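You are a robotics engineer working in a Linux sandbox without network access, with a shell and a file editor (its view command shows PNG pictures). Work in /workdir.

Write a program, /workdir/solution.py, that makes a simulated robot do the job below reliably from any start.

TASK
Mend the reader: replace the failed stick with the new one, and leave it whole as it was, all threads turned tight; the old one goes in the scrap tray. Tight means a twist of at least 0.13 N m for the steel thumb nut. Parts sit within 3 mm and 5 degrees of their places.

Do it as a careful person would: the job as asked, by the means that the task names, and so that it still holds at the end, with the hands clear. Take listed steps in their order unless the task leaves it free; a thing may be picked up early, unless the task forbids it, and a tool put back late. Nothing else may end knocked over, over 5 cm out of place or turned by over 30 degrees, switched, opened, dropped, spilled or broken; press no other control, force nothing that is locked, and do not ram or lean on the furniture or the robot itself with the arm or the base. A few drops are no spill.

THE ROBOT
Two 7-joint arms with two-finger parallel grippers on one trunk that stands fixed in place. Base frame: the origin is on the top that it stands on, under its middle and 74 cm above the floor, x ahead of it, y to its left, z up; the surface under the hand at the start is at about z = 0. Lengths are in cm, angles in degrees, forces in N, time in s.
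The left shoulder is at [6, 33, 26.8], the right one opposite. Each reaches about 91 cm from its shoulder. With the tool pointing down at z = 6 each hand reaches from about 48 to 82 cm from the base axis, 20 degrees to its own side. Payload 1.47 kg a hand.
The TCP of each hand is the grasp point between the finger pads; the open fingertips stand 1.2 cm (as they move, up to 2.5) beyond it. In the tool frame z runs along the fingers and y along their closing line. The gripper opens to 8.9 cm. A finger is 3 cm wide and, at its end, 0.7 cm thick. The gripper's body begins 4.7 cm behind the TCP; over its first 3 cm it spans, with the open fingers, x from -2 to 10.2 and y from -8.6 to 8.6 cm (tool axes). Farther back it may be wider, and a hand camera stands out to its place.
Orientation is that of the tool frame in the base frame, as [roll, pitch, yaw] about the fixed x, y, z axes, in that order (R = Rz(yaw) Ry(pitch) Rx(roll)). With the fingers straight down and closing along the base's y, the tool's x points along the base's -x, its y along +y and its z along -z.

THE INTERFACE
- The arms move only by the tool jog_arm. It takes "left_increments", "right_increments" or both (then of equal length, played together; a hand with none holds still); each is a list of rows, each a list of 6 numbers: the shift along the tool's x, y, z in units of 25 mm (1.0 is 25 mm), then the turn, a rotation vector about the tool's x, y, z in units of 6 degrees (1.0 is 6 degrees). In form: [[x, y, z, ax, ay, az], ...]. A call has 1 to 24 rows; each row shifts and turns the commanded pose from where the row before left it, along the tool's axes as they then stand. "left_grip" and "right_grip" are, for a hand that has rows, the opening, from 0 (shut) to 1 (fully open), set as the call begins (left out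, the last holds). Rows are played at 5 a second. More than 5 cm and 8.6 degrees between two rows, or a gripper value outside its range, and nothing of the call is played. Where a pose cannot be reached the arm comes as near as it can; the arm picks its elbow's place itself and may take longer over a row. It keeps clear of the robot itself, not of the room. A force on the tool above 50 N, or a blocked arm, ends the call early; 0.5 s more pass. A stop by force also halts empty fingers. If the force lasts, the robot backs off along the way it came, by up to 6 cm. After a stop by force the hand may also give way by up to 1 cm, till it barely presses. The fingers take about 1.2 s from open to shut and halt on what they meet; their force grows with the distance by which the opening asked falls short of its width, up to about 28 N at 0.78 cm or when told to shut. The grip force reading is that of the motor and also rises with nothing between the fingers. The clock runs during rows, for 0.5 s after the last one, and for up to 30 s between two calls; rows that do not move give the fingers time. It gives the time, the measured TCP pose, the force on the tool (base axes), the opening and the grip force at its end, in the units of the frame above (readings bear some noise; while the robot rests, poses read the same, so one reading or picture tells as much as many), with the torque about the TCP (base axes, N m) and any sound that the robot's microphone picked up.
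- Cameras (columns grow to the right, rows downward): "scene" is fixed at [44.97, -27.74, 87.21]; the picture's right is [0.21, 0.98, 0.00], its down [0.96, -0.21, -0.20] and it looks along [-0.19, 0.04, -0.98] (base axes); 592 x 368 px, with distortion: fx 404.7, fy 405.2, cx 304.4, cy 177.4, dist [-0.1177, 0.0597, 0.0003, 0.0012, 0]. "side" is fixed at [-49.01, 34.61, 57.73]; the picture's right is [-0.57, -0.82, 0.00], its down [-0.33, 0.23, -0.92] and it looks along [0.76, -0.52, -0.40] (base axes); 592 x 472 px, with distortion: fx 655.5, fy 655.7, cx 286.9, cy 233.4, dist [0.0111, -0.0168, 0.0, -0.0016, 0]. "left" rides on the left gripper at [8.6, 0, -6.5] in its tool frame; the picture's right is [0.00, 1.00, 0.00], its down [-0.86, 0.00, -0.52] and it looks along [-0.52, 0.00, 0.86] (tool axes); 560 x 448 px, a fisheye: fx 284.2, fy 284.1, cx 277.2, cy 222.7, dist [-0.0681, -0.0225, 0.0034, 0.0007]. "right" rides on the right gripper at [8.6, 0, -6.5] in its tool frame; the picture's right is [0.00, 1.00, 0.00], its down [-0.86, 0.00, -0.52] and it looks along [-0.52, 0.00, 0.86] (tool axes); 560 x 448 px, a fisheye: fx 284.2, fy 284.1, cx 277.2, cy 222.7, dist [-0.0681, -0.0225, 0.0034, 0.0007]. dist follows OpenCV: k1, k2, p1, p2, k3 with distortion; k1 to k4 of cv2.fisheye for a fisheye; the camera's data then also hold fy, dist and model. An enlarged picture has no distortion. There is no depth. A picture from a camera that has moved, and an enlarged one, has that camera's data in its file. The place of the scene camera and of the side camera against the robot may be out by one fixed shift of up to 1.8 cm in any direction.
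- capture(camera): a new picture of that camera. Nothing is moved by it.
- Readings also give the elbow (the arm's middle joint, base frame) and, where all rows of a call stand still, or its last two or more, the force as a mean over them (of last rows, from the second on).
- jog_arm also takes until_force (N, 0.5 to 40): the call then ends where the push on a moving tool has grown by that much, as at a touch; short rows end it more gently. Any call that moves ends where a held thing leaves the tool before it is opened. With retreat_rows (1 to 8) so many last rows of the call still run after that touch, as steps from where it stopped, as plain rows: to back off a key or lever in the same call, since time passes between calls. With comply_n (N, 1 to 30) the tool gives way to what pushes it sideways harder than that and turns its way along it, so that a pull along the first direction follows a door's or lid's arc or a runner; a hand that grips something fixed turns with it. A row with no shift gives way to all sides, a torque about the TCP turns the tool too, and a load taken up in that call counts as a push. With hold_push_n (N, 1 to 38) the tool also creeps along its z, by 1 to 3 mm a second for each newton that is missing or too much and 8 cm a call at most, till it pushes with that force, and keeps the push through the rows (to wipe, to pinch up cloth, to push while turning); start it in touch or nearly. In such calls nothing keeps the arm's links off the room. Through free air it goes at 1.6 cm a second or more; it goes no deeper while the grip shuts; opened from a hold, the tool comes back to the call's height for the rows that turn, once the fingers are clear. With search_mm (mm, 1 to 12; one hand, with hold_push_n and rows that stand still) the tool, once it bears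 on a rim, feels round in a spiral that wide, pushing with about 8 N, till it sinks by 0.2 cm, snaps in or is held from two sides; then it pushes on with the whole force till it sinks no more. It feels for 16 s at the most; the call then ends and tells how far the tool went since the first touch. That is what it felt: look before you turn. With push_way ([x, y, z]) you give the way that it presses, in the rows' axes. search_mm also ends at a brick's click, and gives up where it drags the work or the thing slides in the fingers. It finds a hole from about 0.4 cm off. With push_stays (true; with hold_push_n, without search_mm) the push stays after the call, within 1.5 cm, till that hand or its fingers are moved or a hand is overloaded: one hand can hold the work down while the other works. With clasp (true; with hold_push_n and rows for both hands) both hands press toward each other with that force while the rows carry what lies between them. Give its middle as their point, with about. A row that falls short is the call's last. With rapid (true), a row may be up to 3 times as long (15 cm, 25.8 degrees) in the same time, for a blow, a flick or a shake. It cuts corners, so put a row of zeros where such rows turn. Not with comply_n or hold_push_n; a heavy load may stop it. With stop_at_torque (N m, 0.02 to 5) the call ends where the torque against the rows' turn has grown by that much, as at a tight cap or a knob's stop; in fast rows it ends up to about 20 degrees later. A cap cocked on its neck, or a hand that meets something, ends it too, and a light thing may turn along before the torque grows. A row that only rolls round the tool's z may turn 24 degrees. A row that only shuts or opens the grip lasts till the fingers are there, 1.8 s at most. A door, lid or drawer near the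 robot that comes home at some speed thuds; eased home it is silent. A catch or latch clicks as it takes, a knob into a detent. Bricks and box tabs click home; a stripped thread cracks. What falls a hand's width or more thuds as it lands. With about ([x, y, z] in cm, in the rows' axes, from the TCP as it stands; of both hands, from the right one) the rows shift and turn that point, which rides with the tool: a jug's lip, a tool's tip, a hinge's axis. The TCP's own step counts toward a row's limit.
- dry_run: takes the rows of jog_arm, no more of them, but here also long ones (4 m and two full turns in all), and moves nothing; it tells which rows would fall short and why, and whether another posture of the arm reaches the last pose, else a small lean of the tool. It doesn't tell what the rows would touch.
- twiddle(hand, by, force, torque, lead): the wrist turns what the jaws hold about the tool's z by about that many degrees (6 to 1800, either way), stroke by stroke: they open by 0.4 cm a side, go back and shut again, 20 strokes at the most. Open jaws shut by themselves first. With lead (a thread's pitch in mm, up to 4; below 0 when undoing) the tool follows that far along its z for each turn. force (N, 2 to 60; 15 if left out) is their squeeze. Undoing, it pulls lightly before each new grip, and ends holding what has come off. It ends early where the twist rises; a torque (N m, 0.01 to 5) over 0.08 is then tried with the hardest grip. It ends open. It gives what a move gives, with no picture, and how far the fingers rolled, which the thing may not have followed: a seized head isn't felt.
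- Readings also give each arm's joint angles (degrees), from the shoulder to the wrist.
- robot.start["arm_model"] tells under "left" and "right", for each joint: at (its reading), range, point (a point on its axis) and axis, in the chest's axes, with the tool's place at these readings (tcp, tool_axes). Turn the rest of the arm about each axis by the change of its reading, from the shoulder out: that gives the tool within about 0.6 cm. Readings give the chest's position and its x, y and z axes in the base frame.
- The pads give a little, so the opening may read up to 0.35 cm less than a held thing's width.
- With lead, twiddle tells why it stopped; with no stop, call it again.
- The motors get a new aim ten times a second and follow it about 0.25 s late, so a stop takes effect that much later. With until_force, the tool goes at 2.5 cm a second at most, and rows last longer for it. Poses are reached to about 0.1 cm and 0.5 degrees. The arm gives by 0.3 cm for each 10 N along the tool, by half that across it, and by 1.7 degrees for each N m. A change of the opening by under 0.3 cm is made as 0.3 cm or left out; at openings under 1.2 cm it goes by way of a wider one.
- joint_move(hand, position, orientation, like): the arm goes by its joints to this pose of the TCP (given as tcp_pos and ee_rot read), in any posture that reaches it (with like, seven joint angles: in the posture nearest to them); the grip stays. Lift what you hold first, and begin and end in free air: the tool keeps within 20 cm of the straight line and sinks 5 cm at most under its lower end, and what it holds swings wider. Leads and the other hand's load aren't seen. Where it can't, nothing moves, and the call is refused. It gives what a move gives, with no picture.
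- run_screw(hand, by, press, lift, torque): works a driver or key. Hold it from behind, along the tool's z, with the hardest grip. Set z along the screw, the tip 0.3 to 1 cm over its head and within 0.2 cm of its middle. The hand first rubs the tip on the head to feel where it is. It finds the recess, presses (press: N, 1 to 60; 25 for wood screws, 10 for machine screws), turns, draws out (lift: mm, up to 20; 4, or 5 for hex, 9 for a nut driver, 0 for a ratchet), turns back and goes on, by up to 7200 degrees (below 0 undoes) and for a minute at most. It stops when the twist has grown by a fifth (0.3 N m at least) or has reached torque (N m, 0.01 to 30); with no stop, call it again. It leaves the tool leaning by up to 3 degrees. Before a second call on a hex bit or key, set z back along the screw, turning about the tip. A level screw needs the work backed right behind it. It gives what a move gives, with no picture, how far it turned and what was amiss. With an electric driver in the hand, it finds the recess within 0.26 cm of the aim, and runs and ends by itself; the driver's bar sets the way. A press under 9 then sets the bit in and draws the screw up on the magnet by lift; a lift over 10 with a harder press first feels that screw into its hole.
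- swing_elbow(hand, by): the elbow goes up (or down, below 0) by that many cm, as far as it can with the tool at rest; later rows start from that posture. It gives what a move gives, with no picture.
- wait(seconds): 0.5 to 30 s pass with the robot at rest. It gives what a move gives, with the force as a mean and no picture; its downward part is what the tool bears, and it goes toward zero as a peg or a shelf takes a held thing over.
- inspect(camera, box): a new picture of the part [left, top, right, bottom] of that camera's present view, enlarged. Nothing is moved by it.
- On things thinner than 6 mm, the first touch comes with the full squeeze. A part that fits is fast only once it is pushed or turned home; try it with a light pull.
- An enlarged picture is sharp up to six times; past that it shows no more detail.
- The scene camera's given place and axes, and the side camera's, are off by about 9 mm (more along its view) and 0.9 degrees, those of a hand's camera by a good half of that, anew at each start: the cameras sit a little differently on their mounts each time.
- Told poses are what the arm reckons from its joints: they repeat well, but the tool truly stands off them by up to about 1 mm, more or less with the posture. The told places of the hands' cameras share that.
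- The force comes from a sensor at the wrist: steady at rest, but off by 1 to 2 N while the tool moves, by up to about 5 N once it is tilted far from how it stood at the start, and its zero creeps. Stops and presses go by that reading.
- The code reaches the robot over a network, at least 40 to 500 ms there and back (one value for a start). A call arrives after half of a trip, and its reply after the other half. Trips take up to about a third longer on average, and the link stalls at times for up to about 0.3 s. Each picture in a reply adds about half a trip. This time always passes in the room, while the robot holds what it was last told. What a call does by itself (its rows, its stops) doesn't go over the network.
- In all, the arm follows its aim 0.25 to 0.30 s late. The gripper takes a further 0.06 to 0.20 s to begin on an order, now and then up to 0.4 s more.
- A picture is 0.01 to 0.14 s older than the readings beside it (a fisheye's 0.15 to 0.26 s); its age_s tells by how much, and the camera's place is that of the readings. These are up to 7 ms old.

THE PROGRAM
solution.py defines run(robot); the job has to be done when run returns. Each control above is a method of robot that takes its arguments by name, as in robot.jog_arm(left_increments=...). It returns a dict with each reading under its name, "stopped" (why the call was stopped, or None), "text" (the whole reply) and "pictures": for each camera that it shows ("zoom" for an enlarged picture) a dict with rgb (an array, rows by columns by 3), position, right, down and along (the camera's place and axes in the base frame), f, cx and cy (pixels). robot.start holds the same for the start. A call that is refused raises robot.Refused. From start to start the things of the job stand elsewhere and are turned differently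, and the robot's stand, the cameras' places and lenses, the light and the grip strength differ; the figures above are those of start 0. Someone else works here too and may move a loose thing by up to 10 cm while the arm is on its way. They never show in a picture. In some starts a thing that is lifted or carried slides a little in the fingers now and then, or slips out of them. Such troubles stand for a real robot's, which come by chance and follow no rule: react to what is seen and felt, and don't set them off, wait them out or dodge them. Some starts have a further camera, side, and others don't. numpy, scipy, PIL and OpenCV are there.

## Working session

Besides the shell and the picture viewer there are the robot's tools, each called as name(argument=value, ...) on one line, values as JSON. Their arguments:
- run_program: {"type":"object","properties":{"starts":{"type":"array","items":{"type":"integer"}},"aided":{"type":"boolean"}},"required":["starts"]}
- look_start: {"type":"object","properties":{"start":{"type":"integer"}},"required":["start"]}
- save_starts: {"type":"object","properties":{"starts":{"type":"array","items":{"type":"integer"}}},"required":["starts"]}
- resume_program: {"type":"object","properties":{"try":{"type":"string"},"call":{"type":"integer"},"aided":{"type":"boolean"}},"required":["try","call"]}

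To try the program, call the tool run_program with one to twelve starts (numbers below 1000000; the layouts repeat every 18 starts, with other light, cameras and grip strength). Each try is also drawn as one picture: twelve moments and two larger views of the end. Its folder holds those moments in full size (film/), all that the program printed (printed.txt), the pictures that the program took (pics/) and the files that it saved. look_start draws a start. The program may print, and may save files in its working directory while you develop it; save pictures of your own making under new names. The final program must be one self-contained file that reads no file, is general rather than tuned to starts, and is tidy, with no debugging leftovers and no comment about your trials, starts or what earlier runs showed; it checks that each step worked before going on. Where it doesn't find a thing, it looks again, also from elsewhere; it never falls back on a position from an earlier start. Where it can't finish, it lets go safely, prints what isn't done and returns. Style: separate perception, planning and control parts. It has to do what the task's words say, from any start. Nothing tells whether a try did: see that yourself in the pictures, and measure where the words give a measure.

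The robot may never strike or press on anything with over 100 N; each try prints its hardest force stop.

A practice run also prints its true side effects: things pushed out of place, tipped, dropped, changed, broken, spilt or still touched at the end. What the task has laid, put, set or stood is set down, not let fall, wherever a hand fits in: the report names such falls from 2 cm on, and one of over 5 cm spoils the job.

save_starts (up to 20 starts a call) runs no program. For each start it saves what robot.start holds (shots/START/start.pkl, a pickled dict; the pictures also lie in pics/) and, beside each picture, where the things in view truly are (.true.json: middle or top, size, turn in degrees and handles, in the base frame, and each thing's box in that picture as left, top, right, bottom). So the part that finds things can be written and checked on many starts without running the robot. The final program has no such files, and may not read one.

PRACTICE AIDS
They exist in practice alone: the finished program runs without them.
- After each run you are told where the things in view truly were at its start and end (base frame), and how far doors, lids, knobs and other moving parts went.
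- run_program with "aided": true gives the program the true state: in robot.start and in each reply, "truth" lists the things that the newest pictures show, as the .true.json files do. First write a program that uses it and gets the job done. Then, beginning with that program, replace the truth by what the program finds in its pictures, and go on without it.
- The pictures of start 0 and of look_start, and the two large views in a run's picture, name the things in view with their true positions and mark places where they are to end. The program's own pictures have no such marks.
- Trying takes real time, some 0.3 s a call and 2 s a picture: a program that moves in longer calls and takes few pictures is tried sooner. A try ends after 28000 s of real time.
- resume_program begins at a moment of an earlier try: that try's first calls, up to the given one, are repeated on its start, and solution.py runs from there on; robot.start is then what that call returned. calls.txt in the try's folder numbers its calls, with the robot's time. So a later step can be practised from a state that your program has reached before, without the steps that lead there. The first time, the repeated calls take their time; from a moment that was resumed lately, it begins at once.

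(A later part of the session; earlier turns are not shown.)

View /workdir/runs/030_start19/film.png

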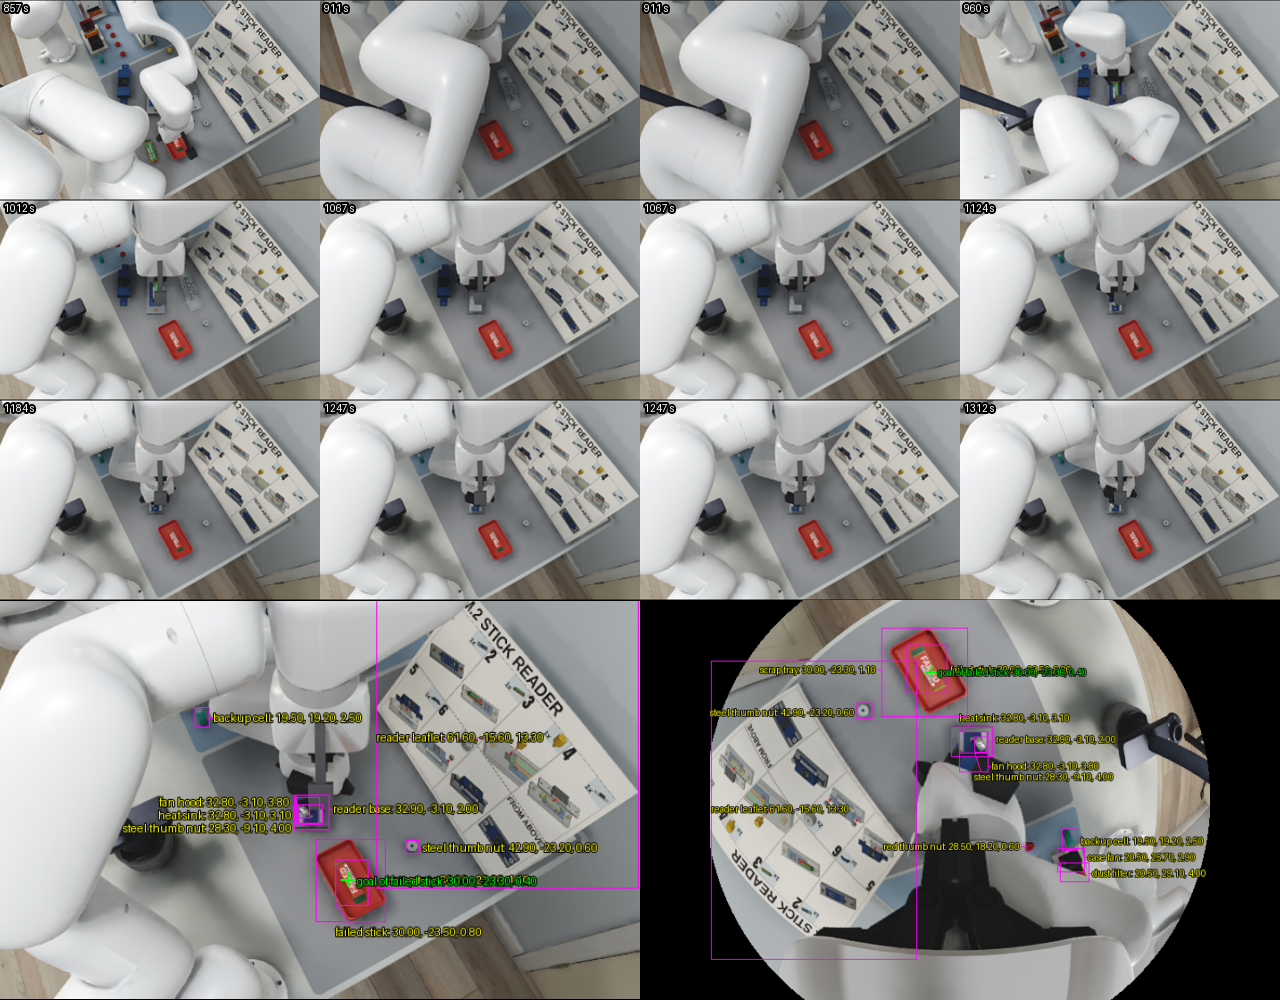

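```bash
cd /workdir; cat src/00_head.py src/10_parts.py
```

```text
"""Mends the M.2 stick reader: takes it apart, swaps the stick and builds it up again.

Lengths are in cm, angles in degrees, forces in N.  Poses are 4 x 4 matrices in the
robot's base frame.  The file has five parts: geometry, part models, perception,
planning and control; the job itself is at the end.
"""
import collections
import copy
import functools
import itertools

import cv2
import numpy as np
from scipy.spatial.transform import Rotation

HANDS = ("left", "right")


class Failure(Exception):
    """A step did not work."""


class Dropped(Failure):
    """A part has left the fingers."""


def other_hand(hand):
    return HANDS[hand == "left"]


# ======================================================================================
# Geometry
# ======================================================================================

def shift(x=0.0, y=0.0, z=0.0):
    pose = np.eye(4)
    pose[:3, 3] = x, y, z
    return pose


def turn(x=0.0, y=0.0, z=0.0):
    """The pose of a rotation vector given in degrees."""
    pose = np.eye(4)
    pose[:3, :3] = Rotation.from_rotvec(np.radians([x, y, z])).as_matrix()
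    return pose


def flat(x, y, z, yaw):
    return shift(x, y, z) @ turn(z=yaw)


def nudge(pose, step):
    """The pose moved by [x, y, z, ax, ay, az] along and about its own axes."""
    return pose @ shift(*step[:3]) @ turn(*step[3:])


def inverse(pose):
    back = np.eye(4)
    back[:3, :3] = pose[:3, :3].T
    back[:3, 3] = -pose[:3, :3].T @ pose[:3, 3]
    return back


def between(start, end):
    """The step that nudges one pose into another."""
    change = inverse(start) @ end
    return np.r_[change[:3, 3], np.degrees(Rotation.from_matrix(change[:3, :3]).as_rotvec())]


def apart(first, second):
    """Distance and angle between two poses."""
    step = between(first, second)
    return np.linalg.norm(step[:3]), np.linalg.norm(step[3:])


def carry(pose, points):
    return np.asarray(points, float) @ pose[:3, :3].T + pose[:3, 3]


def place_of(pose):
    return pose[:3, 3].copy()


def yaw_of(pose):
    return np.degrees(np.arctan2(pose[1, 0], pose[0, 0]))


def lean_of(pose):
    """Angle between the pose's z and the vertical."""
    return np.degrees(np.arccos(np.clip(pose[2, 2], -1, 1)))


def raised(pose, height):
    return shift(z=height) @ pose


def wrap(angle):
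    return (angle + 180) % 360 - 180


def unit(vectors):
    return vectors / np.maximum(np.linalg.norm(vectors, axis=-1, keepdims=True), 1e-9)


def pointing_down(azimuth, tilt=0.0):
    """A tool with its camera toward the azimuth; tilt > 0 leans the wrist to that side."""
    return turn(z=azimuth) @ turn(y=tilt) @ turn(x=180)


def rectangle(x0, x1, half):
    return np.array([[x0, -half], [x1, -half], [x1, half], [x0, half]], float)


def polygon(x, y, radius, sides=16, phase=0.0):
    angles = np.radians(phase) + np.arange(sides) * 2 * np.pi / sides
    return np.c_[x + radius * np.cos(angles), y + radius * np.sin(angles)]


class Solid:
    """A convex body, as the half spaces normal . point <= offset."""

    def __init__(self, normals, offsets):
        self.normals, self.offsets = normals, offsets

    @classmethod
    def prism(cls, outline, bottom, top):
        sides = np.roll(outline, -1, 0) - outline
        normals = unit(np.c_[sides[:, 1], -sides[:, 0], np.zeros(len(sides))])
        offsets = (normals[:, :2] * outline).sum(1)
        return cls(np.vstack([normals, [0, 0, 1], [0, 0, -1]]), np.r_[offsets, top, -bottom])

    @classmethod
    def box(cls, x, y, z):
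        return cls(np.vstack([np.eye(3), -np.eye(3)]),
                   np.array([x[1], y[1], z[1], -x[0], -y[0], -z[0]], float))

    def moved(self, pose):
        normals = self.normals @ pose[:3, :3].T
        return Solid(normals, self.offsets + normals @ pose[:3, 3])

    def grown(self, margin):
        return Solid(self.normals, self.offsets + margin)

    def distance(self, points):
        """A lower bound of each point's distance; below 0 inside."""
        return (points @ self.normals.T - self.offsets).max(-1)

    def hides(self, points, eye):
        """Whether the body lies between each point and the eye."""
        near = points @ self.normals.T - self.offsets + 0.004
        far = self.normals @ eye - self.offsets + 0.004
        slope = far - near
        crossing = -near / np.where(np.abs(slope) < 1e-9, 1e-9, slope)
        enters = np.where(slope < 0, crossing, 0).max(1)
        leaves = np.where(slope >= 0, crossing, 1).min(1)
        return np.maximum(enters, 0) < np.minimum(leaves, 1)


class Ball:
    def __init__(self, middle, radius):
        self.middle, self.radius = middle, radius

    def hides(self, points, eye):
        """Whether the ball lies on the line from each point to the eye."""
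        toward = self.middle - eye
        return unit(points - eye) @ toward > np.sqrt(max(toward @ toward - self.radius ** 2, 0))
# ======================================================================================
# Part models.  Each part's frame lies under its middle, x along it; the reader's x
# points to the socket.
# ======================================================================================

STUD_X, STUD_TOP, PLATE_TOP = 8.0, 3.9, 1.2
NUTS = ("first nut", "second nut")
SEATS = {"old stick": shift(0.6, 0, 1.4), "new stick": shift(0.6, 0, 1.4), "plug": shift(-4.2, 0, 1.62),
         "heat sink": shift(z=2.2), "hood": shift(z=2.6),
         "first nut": shift(-STUD_X, 0, 2.9), "second nut": shift(STUD_X, 0, 2.9)}
THREAD_LENGTH = 0.5     # a nut that has run off its thread rests this much above its seat
STICK_TRAVEL = 0.57     # a stick lifts out this far behind its seat
NUT_HEIGHT, STICK_HEIGHT, PIN_LENGTH, TRAY_FLOOR = 1.1, 0.8, 0.8, 0.4


class Shape:
    """What the cameras can see of a part: edges, round rods, solids and coloured spots.

    face: the height of the face by which it is best known from above.
    repeat: the turn after which it looks the same, 0 for a round part.
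    echoes: shifts along x that bring some of its edges onto others.
    """

    def __init__(self, face, repeat, spacing=0.2, echoes=()):
        self.face, self.repeat, self.spacing, self.echoes = face, repeat, spacing, echoes
        self.points, self.tangents, self.weights = np.zeros((0, 3)), np.zeros((0, 3)), np.zeros(0)
        self.rods, self.blocks, self.solids, self.spots = [], [], [], {}

    @property
    def radius(self):
        return np.linalg.norm(self.points[:, :2], axis=1).max()

    def _add(self, points, tangents, weight):
        self.points = np.vstack([self.points, points])
        self.tangents = np.vstack([self.tangents, tangents])
        self.weights = np.r_[self.weights, np.full(len(points), weight)]

    def line(self, start, end, weight=1.0, trim=0.1):
        start, end = np.array(start, float), np.array(end, float)
        length, way = np.linalg.norm(end - start), unit(end - start)
        count = max(2, round((length - 2 * trim) / self.spacing))
        steps = trim + (np.arange(count) + 0.5) / count * (length - 2 * trim)
        self._add(start + steps[:, None] * way, np.tile(way, (count, 1)), weight)

    def loop(self, outline, z, weight=1.0, trim=0.1, sides=None):
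        for side in range(len(outline)) if sides is None else sides:
            self.line([*outline[side], z], [*outline[(side + 1) % len(outline)], z], weight, trim)

    def circle(self, x, y, z, radius, weight=1.0):
        ring = polygon(0, 0, 1, max(16, round(2 * np.pi * radius / self.spacing)), 4)
        self._add(np.c_[[x, y] + radius * ring, np.full(len(ring), z)],
                  np.c_[-ring[:, 1], ring[:, 0], np.zeros(len(ring))], weight)

    def rod(self, x, y, radius, bottom, top, weight=1.0):
        self.rods.append((np.array([x, y]), radius, bottom, top, weight))
        self.block(polygon(x, y, radius - 0.005), bottom, top)

    def block(self, outline, bottom, top):
        self.blocks.append((outline, bottom, top))
        self.solids.append(Solid.prism(outline, bottom, top))

    def slab(self, outline, bottom, top, trim=0.1):
        self.loop(outline, top, trim=trim)
        self.block(outline, bottom, top)

    def paint(self, colour, xs, ys, z):
        spots = np.array(list(itertools.product(xs, ys, [z])), float)
        self.spots[colour] = np.vstack([self.spots.get(colour, np.zeros((0, 3))), spots])

    def corners(self):
        return np.vstack([np.c_[outline, np.full(len(outline), z)]
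                          for outline, bottom, top in self.blocks for z in (bottom, top)])

    def edges_for(self, eye):
        """All edge points with their tangents and weights; a rod's sides depend on the eye."""
        points, tangents, weights = [self.points], [self.tangents], [self.weights]
        for middle, radius, bottom, top, weight in self.rods:
            toward = eye[:2] - middle
            if weight and np.linalg.norm(toward) > 4 * radius:
                heights = np.linspace(bottom + 0.1, top - 0.1, 8)
                for side in (-1, 1):
                    angle = np.arctan2(toward[1], toward[0]) + side * np.arccos(radius / np.linalg.norm(toward))
                    foot = middle + radius * np.array([np.cos(angle), np.sin(angle)])
                    points.append(np.c_[np.tile(foot, (8, 1)), heights])
                    tangents.append(np.tile([0.0, 0.0, 1.0], (8, 1)))
                    weights.append(np.full(8, weight))
        return np.vstack(points), np.vstack(tangents), np.concatenate(weights)

    def add(self, other, pose):
        """Takes in another shape that stands upright at this pose."""
        rotation, (x, y, z) = pose[:2, :2].T, place_of(pose)
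        self.points = np.vstack([self.points, carry(pose, other.points)])
        self.tangents = np.vstack([self.tangents, other.tangents @ pose[:3, :3].T])
        self.weights = np.r_[self.weights, other.weights]
        self.rods += [(middle @ rotation + [x, y], radius, bottom + z, top + z, weight)
                      for middle, radius, bottom, top, weight in other.rods]
        for outline, bottom, top in other.blocks:
            self.block(outline @ rotation + [x, y], bottom + z, top + z)
        for colour, spots in other.spots.items():
            self.spots[colour] = np.vstack([self.spots.get(colour, np.zeros((0, 3))), carry(pose, spots)])
        if other.radius > self.radius / 2 and other.face + z > self.face:
            self.face, self.repeat = other.face + z, min(self.repeat, other.repeat)


def base_shape():
    shape = Shape(PLATE_TOP, 360)
    shape.slab(rectangle(-9.4, 9.4, 3.3), 0, PLATE_TOP - 0.01)
    shape.loop(rectangle(-3.4, 6.6, 2.4), PLATE_TOP)
    shape.slab(rectangle(4.0, 4.8, 1.3), PLATE_TOP, 1.92)
    shape.paint("blue", np.linspace(-2.5, 6, 6), (-1.9, 1.9), PLATE_TOP)
    shape.paint("grey", np.linspace(-8.5, 8.5, 6), (-2.85, 2.85), PLATE_TOP)
    for x in (-STUD_X, STUD_X):
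        shape.slab(polygon(x, 0, 0.6, 6, 30), PLATE_TOP, 2.2, trim=0.05)
        shape.rod(x, 0, 0.25, 2.2, STUD_TOP - 0.15)
        shape.block(polygon(x, 0, 0.17), STUD_TOP - 0.15, STUD_TOP)
    return shape


def sink_shape():
    shape = Shape(0.4, 180)
    shape.slab(rectangle(-9, 9, 2.2), 0, 0.4, trim=0.25)
    shape.loop(rectangle(-9, 9, 2.2), 0, 0.3, trim=0.25)
    shape.loop(rectangle(-3.1, 3.1, 2.15), 1.7, 0.5, sides=(0, 2))
    shape.block(rectangle(-3.1, 3.1, 2.15), 0.4, 1.7)
    for side in (-1, 1):
        shape.circle(side * STUD_X, 0, 0.4, 0.295)
        shape.circle(side * 4.2, 0, 0.4, 0.85)
    shape.paint("grey", (-7, -6, 6, 7), (-1.5, 1.5), 0.4)
    return shape


def hood_shape():
    shape = Shape(2.4, 180)
    shape.slab(rectangle(-5.55, 5.55, 2.4), 0, 2.4, trim=0.2)
    shape.loop(rectangle(-2, 2, 2), 2.4)
    shape.slab(rectangle(-9, 9, 1.4), 0, 0.3, trim=0.2)
    shape.loop(rectangle(-9, 9, 1.4), 0, 0.3, trim=0.2)
    for side in (-1, 1):
        shape.circle(side * STUD_X, 0, 0.3, 0.295)
    shape.paint("blue", (-4.8, -3.8, -2.8, 2.8, 3.8, 4.8), (-1.6, 0, 1.6), 2.4)
    shape.paint("dark", (-1.3, 0, 1.3), (-1.3, 0, 1.3), 2.4)
    return shape


def nut_shape():
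    shape = Shape(NUT_HEIGHT, 0, spacing=0.1)
    shape.circle(0, 0, NUT_HEIGHT, 1.02, 0.5)
    shape.circle(0, 0, NUT_HEIGHT, 0.28)
    shape.block(polygon(0, 0, 1.0), 0, NUT_HEIGHT)
    shape.paint("grey", (-0.5, 0.5), (-0.5, 0.5), NUT_HEIGHT)
    return shape


def plug_shape():
    shape = Shape(1.25, 0, spacing=0.1)
    shape.circle(0, 0, 1.21, 0.735, 0.5)
    shape.circle(0, 0, 0, 0.75, 0.5)
    shape.rod(0, 0, 0.75, 0, 1.2)
    shape.block(polygon(0, 0, 0.22), -PIN_LENGTH, 0)
    shape.paint("yellow", (-0.3, 0, 0.3), (-0.3, 0, 0.3), 1.25)
    return shape


def stick_shape(label):
    shape = Shape(STICK_HEIGHT, 360, spacing=0.15, echoes=(-0.8, -0.4, 0.4, 0.8))
    shape.slab(rectangle(-3.37, 3.4, 1.1), 0, STICK_HEIGHT - 0.01)
    shape.loop(rectangle(-3.0, 3.0, 0.95), STICK_HEIGHT - 0.01)
    shape.loop(rectangle(-4.38, -3.37, 1.1), 0.22, sides=(0, 2, 3))
    shape.block(rectangle(-4.38, -3.37, 1.1), 0.1, 0.22)
    shape.block(rectangle(3.4, 3.82, 0.95), 0.1, 0.22)
    shape.paint(label, (-2.75, 2.75), (-0.6, 0, 0.6), STICK_HEIGHT)
    shape.paint("green", (-4.2, -3.9), (-0.7, 0, 0.7), 0.22)
    return shape


def tray_shape():
    shape = Shape(2.2, 180, spacing=0.3)
    shape.loop(rectangle(-6.5, 6.5, 3.75), 2.2, trim=1.0)
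    shape.block(rectangle(-6.3, 6.3, 3.55), 0, TRAY_FLOOR)
    for side in (-1, 1):
        shape.block(rectangle(-6.4, 6.4, 0.15) + [0, side * 3.5], 0, 2.1)
        shape.block(rectangle(-0.15, 0.15, 3.6) + [side * 6.25, 0], 0, 2.1)
    shape.paint("red", np.linspace(-5.5, 5.5, 6), (-2.8, 2.8), 2.2)
    shape.paint("red", (-5.5, 5.5), (-1, 1), 2.2)
    return shape


SHAPES = {"reader": base_shape(), "heat sink": sink_shape(), "hood": hood_shape(), "plug": plug_shape(),
          "first nut": nut_shape(), "second nut": nut_shape(), "tray": tray_shape(),
          "old stick": stick_shape("red"), "new stick": stick_shape("green")}


def finger_reach(opening):
    """How far the fingertips stand beyond the TCP."""
    return np.sqrt(5.5 ** 2 - (opening / 2 - 0.9) ** 2) - 3.0


def hand_boxes(opening):
    """The hand as boxes (x, y, z) in the tool frame: four for the fingers, then the rest."""
    tip, half = finger_reach(opening), opening / 2
    knuckle = 5.3 + 0.38 * opening
    boxes = []
    for side in (-1, 1):
        boxes.append(((-1.6, 1.6), sorted((side * half, side * (half + 0.75))), (tip - 4.7, tip)))
        boxes.append(((-0.9, 0.9), sorted((side * half, side * (half + 1.6))), (tip - 4.7, tip - 1.15)))
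    return boxes + [((-1.8, 1.8), (-half - 2.2, half + 2.2), (-5.0, tip - 3.8)),
                    ((-1.8, 1.8), (-knuckle, knuckle), (-8.5, -4.0)),
                    ((-2.9, 2.9), (-5.2, 5.2), (-8.5, -4.7)),
                    ((-3.8, 3.8), (-5.3, 5.3), (-18.5, -8.5)),
                    ((-5.7, -3.4), (-2.2, 2.2), (-12.7, -8.5)),
                    ((3.8, 8.0), (-0.6, 0.6), (-14.0, -8.5)),
                    ((7.4, 11.2), (-1.8, 1.8), (-10.5, -6.8)),
                    ((-3.9, 3.9), (-3.9, 3.9), (-29.5, -18.5))]


def hand_solids(tool, opening):
    return [Solid.box(*box).moved(tool) for box in hand_boxes(opening)]


def box_edges(box, spacing):
    """Points along a box's edges."""
    axes = [np.linspace(low, high, int((high - low) / spacing) + 2) for low, high in box]
    grid = np.array(list(itertools.product(*axes)))
    return grid[sum(np.isin(grid[:, k], box[k]) * 1 for k in range(3)) >= 2]


def hand_points(opening):
    return np.vstack([box_edges(box, 1.2) for box in hand_boxes(opening)])
```

```bash
cd /workdir; cat src/20_vision.py src/25_search.py
```

```text
# ======================================================================================
# Perception
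# ======================================================================================

def camera_pose(picture):
    pose = np.eye(4)
    axes = np.column_stack([picture["right"], picture["down"], picture["along"]])
    pose[:3, :3] = Rotation.from_matrix(axes).as_matrix()
    pose[:3, 3] = picture["position"]
    return pose


class View:
    """A picture, the camera that took it and the bodies that may stand in its way."""

    def __init__(self, picture, pose, screens=(), tool=None):
        self.lens = {key: value for key, value in picture.items() if key != "rgb"}
        self.rgb = np.ascontiguousarray(picture["rgb"])
        self.pose, self.screens, self.tool = pose, list(screens), tool
        self.size = np.array(self.rgb.shape[1::-1])
        self.smooth = cv2.GaussianBlur(self.rgb.astype(np.float32), (0, 0), 1.0)

    @property
    def eye(self):
        return self.pose[:3, 3]

    def project(self, points):
        return project(self.lens, self.pose, points)

    def scale(self, point):
        """Pixels for each cm at this point."""
        return self.lens["f"] / np.linalg.norm(point - self.eye)

    def sees(self, points, solids=(), border=3):
        pixels = self.project(points)
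        seen = ((pixels > border) & (pixels < self.size - 1 - border)).all(1)
        seen &= unit(points - self.eye) @ self.pose[:3, 2] > 0.45
        for solid in itertools.chain(solids, self.screens):
            seen[seen] = ~solid.hides(points[seen], self.eye)
        return seen

    def colours(self, pixels):
        """The smoothed colours at an array of pixels of shape (rows, columns, 2)."""
        return cv2.remap(self.smooth, pixels.astype(np.float32), None, cv2.INTER_LINEAR,
                         borderMode=cv2.BORDER_REPLICATE)


def project(lens, pose, points):
    local = (points - pose[:3, 3]) @ pose[:3, :3]
    xy = local[..., :2] / np.maximum(local[..., 2:], 1e-3)
    model, k = lens.get("model"), lens.get("dist")
    if model == "fisheye":
        radius = np.maximum(np.linalg.norm(xy, axis=-1, keepdims=True), 1e-9)
        angle = np.arctan(radius)
        xy = xy / radius * angle * np.polyval([k[3], k[2], k[1], k[0], 1], angle ** 2)
    elif k is not None:
        x, y = xy[..., 0], xy[..., 1]
        square = np.minimum(x * x + y * y, 4.0)
        gain = np.polyval([k[4], k[1], k[0], 1], square)
        xy = np.stack([x * gain + 2 * k[2] * x * y + k[3] * (square + 2 * x * x),
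                       y * gain + k[2] * (square + 2 * y * y) + 2 * k[3] * x * y], -1)
    return xy * [lens["f"], lens.get("fy", lens["f"])] + [lens["cx"], lens["cy"]]


class Camera:
    """Takes whole or enlarged pictures with one of the robot's cameras."""

    def __init__(self, robot, name):
        picture = robot.start["pictures"][name]
        self.robot, self.name = robot, name
        self.first = View(picture, camera_pose(picture))

    def view(self, pose, screens, points=None, tool=None):
        """A view from this pose, enlarged to the points if there are any."""
        if points is None:
            return View(self.robot.capture(camera=self.name)["pictures"][self.name], pose, screens, tool)
        size = self.first.size
        pixels = np.clip(project(self.first.lens, pose, points), 0, size)
        low, high = pixels.min(0), pixels.max(0)
        half = np.minimum(max((high - low)[0] / 2, (high - low)[1] / 1.6, 45) * np.array([1, 0.8]), size / 2 - 1)
        middle = np.clip((low + high) / 2, half, size - half)
        box = [int(value) for value in (*(middle - half), *(middle + half))]
        return View(self.robot.inspect(camera=self.name, box=box)["pictures"]["zoom"], pose, screens, tool)


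class Outline:
    """The edge points of a shape that one view shows, and the picture's contrast across them."""

    PITCH = 0.5     # pixels between the samples across an edge

    def __init__(self, view, shape, pose, reach, others=()):
        points, tangents, weights = shape.edges_for(carry(inverse(pose), view.eye))
        world = carry(pose, points)
        solids = [solid.moved(pose) for solid in shape.solids] + list(others)
        seen = view.sees(world, solids)
        self.view, self.points, self.weights = view, points[seen], weights[seen]
        self.lengthwise = tangents[seen, 0] ** 2
        self.share = weights[seen].sum() / weights.sum()
        self.pixels = view.project(world[seen])
        along = unit(view.project(world[seen] + 0.01 * tangents[seen] @ pose[:3, :3].T) - self.pixels)
        self.normals = np.c_[-along[:, 1], along[:, 0]]
        self.half = int(np.ceil((reach + 3) / self.PITCH))
        self.offsets = np.arange(-self.half, self.half + 1) * self.PITCH
        self.contrast = np.zeros((len(self.points), len(self.offsets)), np.float32)
        if len(self.points):
            across = self.pixels[:, None] + self.offsets[None, :, None] * self.normals[:, None]
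            colours = np.mean([view.colours(across + step * along[:, None]) for step in (-2, 0, 2)], 0)
            slope = np.gradient(colours, self.PITCH, axis=1)
            self.contrast = np.linalg.norm(slope, axis=2) / np.sqrt(3)

    def offsets_at(self, pose, camera=None):
        """How far each point lies across its edge, in pixels, for another pose or camera."""
        camera = self.view.pose if camera is None else camera
        pixels = project(self.view.lens, camera, carry(pose, self.points))
        return ((pixels - self.pixels) * self.normals).sum(1)

    def rates(self, pose):
        """The change of those offsets with each of the pose's six steps."""
        here = self.offsets_at(pose)
        return np.column_stack([(self.offsets_at(nudge(pose, 0.01 * axis)) - here) / 0.01
                                for axis in np.eye(6)])

    def ridges(self, width):
        """Near 1 on an edge of the picture, falling off within that many pixels."""
        strength = self.contrast / (self.contrast + 3.0) * self.peaks()
        span = int(2 * width / self.PITCH) + 1
        spread = np.zeros_like(strength)
        padded = np.pad(strength, ((0, 0), (span, span)))
        for k in range(-span, span + 1):
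            fade = np.exp(-0.5 * (k * self.PITCH / width) ** 2)
            spread = np.maximum(spread, fade * padded[:, span + k:span + k + strength.shape[1]])
        return spread

    def peaks(self):
        c = self.contrast
        found = np.zeros(c.shape, bool)
        found[:, 1:-1] = (c[:, 1:-1] >= c[:, :-2]) & (c[:, 1:-1] > c[:, 2:]) & (c[:, 1:-1] > 1.2)
        return found

    def nearest_edges(self, offsets, width):
        """For each point the offset of the likeliest edge near it, and that edge's strength."""
        c, rows = self.contrast, np.arange(len(self.contrast))
        merit = np.sqrt(c) * self.peaks() * np.exp(-0.5 * ((self.offsets - offsets[:, None]) / width) ** 2)
        best = np.clip(merit.argmax(1), 1, c.shape[1] - 2)
        before, peak, after = c[rows, best - 1], c[rows, best], c[rows, best + 1]
        fine = 0.5 * (before - after) / np.minimum(before - 2 * peak + after, -1e-6)
        strength = np.where(merit[rows, best] > 0.02, peak / (peak + 3.0), 0)
        return self.offsets[best] + np.clip(fine, -1, 1) * self.PITCH, strength


class Fit:
    """A shape's pose, the share of its edges that was in view and the share of those found."""

    def __init__(self, pose, seen=0.0, found=0.0):
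        self.pose, self.seen, self.found = pose, seen, found


def best_on_grid(outlines, pose, spans, count):
    """The pose within the spans of its six steps that puts the most points on edges."""
    axes = [np.linspace(-span, span, count) if span else [0.0] for span in spans]
    steps = np.array(list(itertools.product(*axes)), np.float32)
    score = np.zeros(len(steps))
    for outline in outlines:
        rates = outline.rates(pose).astype(np.float32)
        cell = np.sqrt(((rates * np.array(spans) / (count - 1)) ** 2).sum(1).mean())
        ridges = outline.ridges(max(cell, 1.0)) * outline.weights[:, None]
        index = np.rint(rates @ steps.T / outline.PITCH).astype(np.int32) + outline.half
        score += np.take_along_axis(ridges, np.clip(index, 0, 2 * outline.half), 1).sum(0)
    return nudge(pose, steps[score.argmax()])


def robust_weights(misses, strength, width):
    return strength / (1 + (misses / (0.5 * width)) ** 2) ** 2


def fit_shape(views, shape, guess, spans, slack=(0, 0, 0, 0, 0, 0), others=()):
    """Finds a shape near a guess.

    spans: how far to search along the guess's six steps (four of them at most).
    slack: how far the remaining steps are likely to be off.
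    """
    def outlines_at(pose, lengths):
        reach = np.hypot(np.linalg.norm(lengths[:3]), np.radians(max(lengths[3:])) * shape.radius)
        made = [Outline(view, shape, pose, 5 + 1.3 * reach * view.scale(place_of(pose)), others)
                for view in views]
        return [outline for outline in made if len(outline.points) >= 8]

    pose, spans = guess, np.array(spans, float)
    count = 17 if np.count_nonzero(spans) <= 3 else 11
    for lengths in (spans, spans / 3, spans / 9):
        outlines = outlines_at(pose, lengths)
        if not outlines:
            return Fit(guess)
        pose = best_on_grid(outlines, pose, lengths, count)
    outlines = outlines_at(pose, np.zeros(6))
    if not outlines:
        return Fit(guess)
    prior = 1 / np.maximum(np.maximum(spans, slack), 1e-5) ** 2
    for width in (3.0, 2.5, 2.0, 1.5, 1.5, 1.2):
        normal, pull = np.diag(prior), -prior * between(guess, pose)
        for outline in outlines:
            offsets, rates = outline.offsets_at(pose), outline.rates(pose)
            edges, strength = outline.nearest_edges(offsets, width)
            weights = 0.3 * outline.weights * robust_weights(edges - offsets, strength, width)
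            normal = normal + rates.T @ (rates * weights[:, None])
            pull = pull + rates.T @ (weights * (edges - offsets))
        pose = nudge(pose, np.linalg.solve(normal, pull))
    found, total = np.full(2, 0.5), np.ones(2)    # lengthwise edges and the others, as each may match alone
    for outline in outlines:
        offsets = outline.offsets_at(pose)
        tolerance = max(1.2, 0.045 * outline.view.scale(place_of(pose)))
        edges, strength = outline.nearest_edges(offsets, tolerance)
        weights = outline.weights * np.array([outline.lengthwise, 1 - outline.lengthwise])
        found += weights @ ((np.abs(edges - offsets) < tolerance) & (strength > 0.35))
        total += weights.sum(1)
    return Fit(pose, max(outline.share for outline in outlines), np.sqrt(np.prod(found / total)))


def fit_mount(views, shape, poses, mount):
    """A hand camera's pose on its tool, from views of one shape at rest.

    poses: the shape's pose as each view alone gives it with the mount as it stands.
    """
    matches = []
    for view, pose in zip(views, poses):
        outline = Outline(view, shape, pose, 4)
        edges, strength = outline.nearest_edges(np.zeros(len(outline.points)), 1.5)
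        matches.append((outline, edges, outline.weights * robust_weights(edges, strength, 1.5)))
    start = flat(*np.mean([place_of(pose)[:2] for pose in poses], 0), 0, yaw_of(poses[0]))

    def unpack(x):
        return nudge(mount, x[:6]), nudge(start, [x[6], x[7], 0, *x[8:]])

    def misses(x):
        camera, pose = unpack(x)
        return np.concatenate([np.sqrt(weights) * (outline.offsets_at(pose, outline.view.tool @ camera) - edges)
                               for outline, edges, weights in matches])

    x = np.zeros(11)
    for _ in range(5):
        here = misses(x)
        rates = np.column_stack([(misses(x + 0.01 * axis) - here) / 0.01 for axis in np.eye(11)])
        x = x - np.linalg.solve(rates.T @ rates + np.eye(11), rates.T @ here + x)
    return (*unpack(x), np.sqrt(np.mean(misses(x) ** 2)))


def ramp(values, low, high):
    return np.clip((values - low) / (high - low), 0, 1)


def likeness(colours, name):
    """How well an array of RGB values, rows by columns by 3, has the named colour."""
    hue, saturation, value = cv2.split(cv2.cvtColor(colours.astype(np.float32) / 255, cv2.COLOR_RGB2HSV))
    if name == "dark":
        return ramp(value, 0.5, 0.35) * ramp(saturation * value, 0.2, 0.12)
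    if name == "grey":
        return ramp(saturation, 0.35, 0.2) * ramp(value, 0.1, 0.2)
    middle, spread, least = {"blue": (220, 18, 0.42), "red": (358, 14, 0.3),
                             "green": (140, 28, 0.22), "yellow": (48, 12, 0.3)}[name]
    return ramp(np.abs(wrap(hue - middle)), spread + 8, spread) * ramp(saturation, least - 0.08, least + 0.08)


def colour_match(view, shape, pose, others=()):
    """How well the shape's spots that are in view have their colours, from 0 to 1."""
    solids = [solid.moved(pose) for solid in shape.solids] + list(others)
    scores = []
    for colour, spots in shape.spots.items():
        points = carry(pose, spots + [0, 0, 0.02])
        points = points[view.sees(points, solids)]
        if len(points):
            scores.append(likeness(view.colours(view.project(points)[None]), colour)[0])
    return np.concatenate(scores).mean() if scores else 0.4


class Grid:
    """A lattice of places on a level plane; rows run along y and columns along x."""

    def __init__(self, low, high, step):
        self.low, self.step = np.array(low[:2], float), step
        self.xs, self.ys = (np.arange(low[k], high[k], step) for k in (0, 1))
        self.shape = len(self.ys), len(self.xs)

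    def points(self, z=0.0):
        x, y = np.meshgrid(self.xs, self.ys)
        return np.dstack([x, y, np.full(x.shape, z)])

    def cells(self, points):
        return (points[..., :2] - self.low) / self.step

    def read(self, values, points):
        cells = np.rint(self.cells(points)).astype(int)
        return values[np.clip(cells[..., 1], 0, self.shape[0] - 1), np.clip(cells[..., 0], 0, self.shape[1] - 1)]

    def fill(self, values, points, value):
        """Sets the cells under the points' convex hull."""
        hull = cv2.convexHull(np.rint(16 * self.cells(points)).astype(np.int32))
        cv2.fillConvexPoly(values, hull, float(value), shift=4)

    def disc(self, radius):
        size = 2 * int(round(radius / self.step)) + 1
        return cv2.getStructuringElement(cv2.MORPH_ELLIPSE, (size, size))

    def grown(self, values, radius):
        return cv2.dilate(values.astype(np.float32), self.disc(radius))

    def closed(self, mask, radius):
        return cv2.morphologyEx(mask.astype(np.uint8), cv2.MORPH_CLOSE, self.disc(radius),
                                borderType=cv2.BORDER_REPLICATE) > 0

    def picture(self, view, z):
        """The view's colours on the plane at this height, and where the view shows that plane."""
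        points = self.points(z)
        seen = view.sees(points.reshape(-1, 3)).reshape(self.shape)
        return view.colours(view.project(points)), seen


def search(view, shape, middle, reach, count=3):
    """The likeliest poses of a shape that lies on the table, anywhere within reach."""
    step = 0.1 if shape.radius < 2 else 0.2 if shape.radius < 6 else 0.3
    margin = int(shape.radius / step) + 3
    half = reach + margin * step
    grid = Grid(np.array(middle[:2]) - half, np.array(middle[:2]) + half, step)
    colours, seen = grid.picture(view, shape.face)
    dx, dy = (cv2.Sobel(colours, cv2.CV_32F, *order, scale=1 / 8) for order in ((1, 0), (0, 1)))
    energy = (dx * dx + dy * dy).mean(2) + 1e-6
    gain = seen / energy * np.sqrt(energy) / (np.sqrt(energy) + 4)
    doubled = [cv2.GaussianBlur((gain * part.mean(2)).astype(np.float32), (0, 0), 0.8)
               for part in (dx * dx - dy * dy, 2 * dx * dy)]
    tints = {name: (likeness(colours, name) * seen).astype(np.float32) for name in shape.spots}

    def on_face(points):
        return np.abs(points[:, 2] - shape.face) < 0.7

    edges = np.flatnonzero(on_face(shape.points))
    edges = edges[np.linspace(0, len(edges) - 1, min(len(edges), 70)).astype(int)]
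    spots = [(name, spot) for name, points in shape.spots.items() for spot in points[on_face(points)]]
    rows, columns = grid.shape[0] - 2 * margin, grid.shape[1] - 2 * margin

    def window(values, point):
        column, row = np.rint(point[:2] / step).astype(int) + margin
        return values[row:row + rows, column:column + columns]

    best, best_yaw = np.full((rows, columns), -9.0), np.zeros((rows, columns))
    for yaw in np.arange(0, max(shape.repeat, 1), 4 if shape.radius > 6 else 8):
        rotation = turn(z=yaw)
        score = np.zeros((rows, columns), np.float32)
        for point, tangent in zip(carry(rotation, shape.points[edges]), carry(rotation, shape.tangents[edges])):
            angle = 2 * np.arctan2(tangent[0], -tangent[1])
            score += window(doubled[0], point) * np.float32(np.cos(angle) / len(edges))
            score += window(doubled[1], point) * np.float32(np.sin(angle) / len(edges))
        for name, spot in spots:
            score += window(tints[name], carry(rotation, spot)) * np.float32(0.6 / len(spots))
        best_yaw[score > best] = yaw
        best = np.maximum(best, score)
    poses = []
    for _ in range(count):
        row, column = np.unravel_index(best.argmax(), best.shape)
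        poses.append(flat(grid.xs[column + margin], grid.ys[row + margin], 0, best_yaw[row, column]))
        cv2.circle(best, (int(column), int(row)), int(2 / step), -9.0, -1)
    return poses


Sighting = collections.namedtuple("Sighting", "rating pose")


def best_of(sightings):
    return max(sightings, key=lambda sighting: sighting.rating)


def best_fit(view, shape, guess, spans, slack, others):
    """Fits a shape near a guess; gives its rating, from 0 to 1, and its pose."""
    def rated(start, lengths):
        fit = fit_shape([view], shape, start, lengths, np.maximum(spans, slack), others)
        colour = colour_match(view, shape, fit.pose, others)
        return Sighting(fit.found * ramp(colour, 0.1, 0.7) * min(1, fit.seen / 0.08), fit.pose)

    first = rated(guess, spans)
    return best_of([first] + [rated(first.pose @ shift(x), np.minimum(spans, (0.15, 0.1, 0.15, 1.5, 1.5, 1)))
                              for x in shape.echoes])


def identify(view, shape, guess, others=(), slack=(0, 0, 0, 0, 0, 0)):
    """Fits a shape at a rough pose, and the other way round if that is clearly better."""
    spans = (0.8, 0.8, 0, 0, 0, 5 if shape.repeat else 0)
    sighting = best_fit(view, shape, guess, spans, slack, others)
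    if shape.repeat == 360:
        reverse = guess @ shift(shape.points[:, 0].min() + shape.points[:, 0].max()) @ turn(z=180)
        reverse = best_fit(view, shape, reverse, spans, slack, others)
        if reverse.rating > 1.1 * sighting.rating:
            return reverse
    return sighting


def around(pose, x, y, top):
    """The corners of a box that stands about a pose."""
    return carry(pose, list(itertools.product((-x, x), (-y, y), (0, top))))


def frame_of(shape, pose, margin):
    """Points that frame a shape with a margin."""
    corners = shape.corners()
    return around(pose, *np.abs(corners[:, :2]).max(0) + margin, corners[:, 2].max())
```

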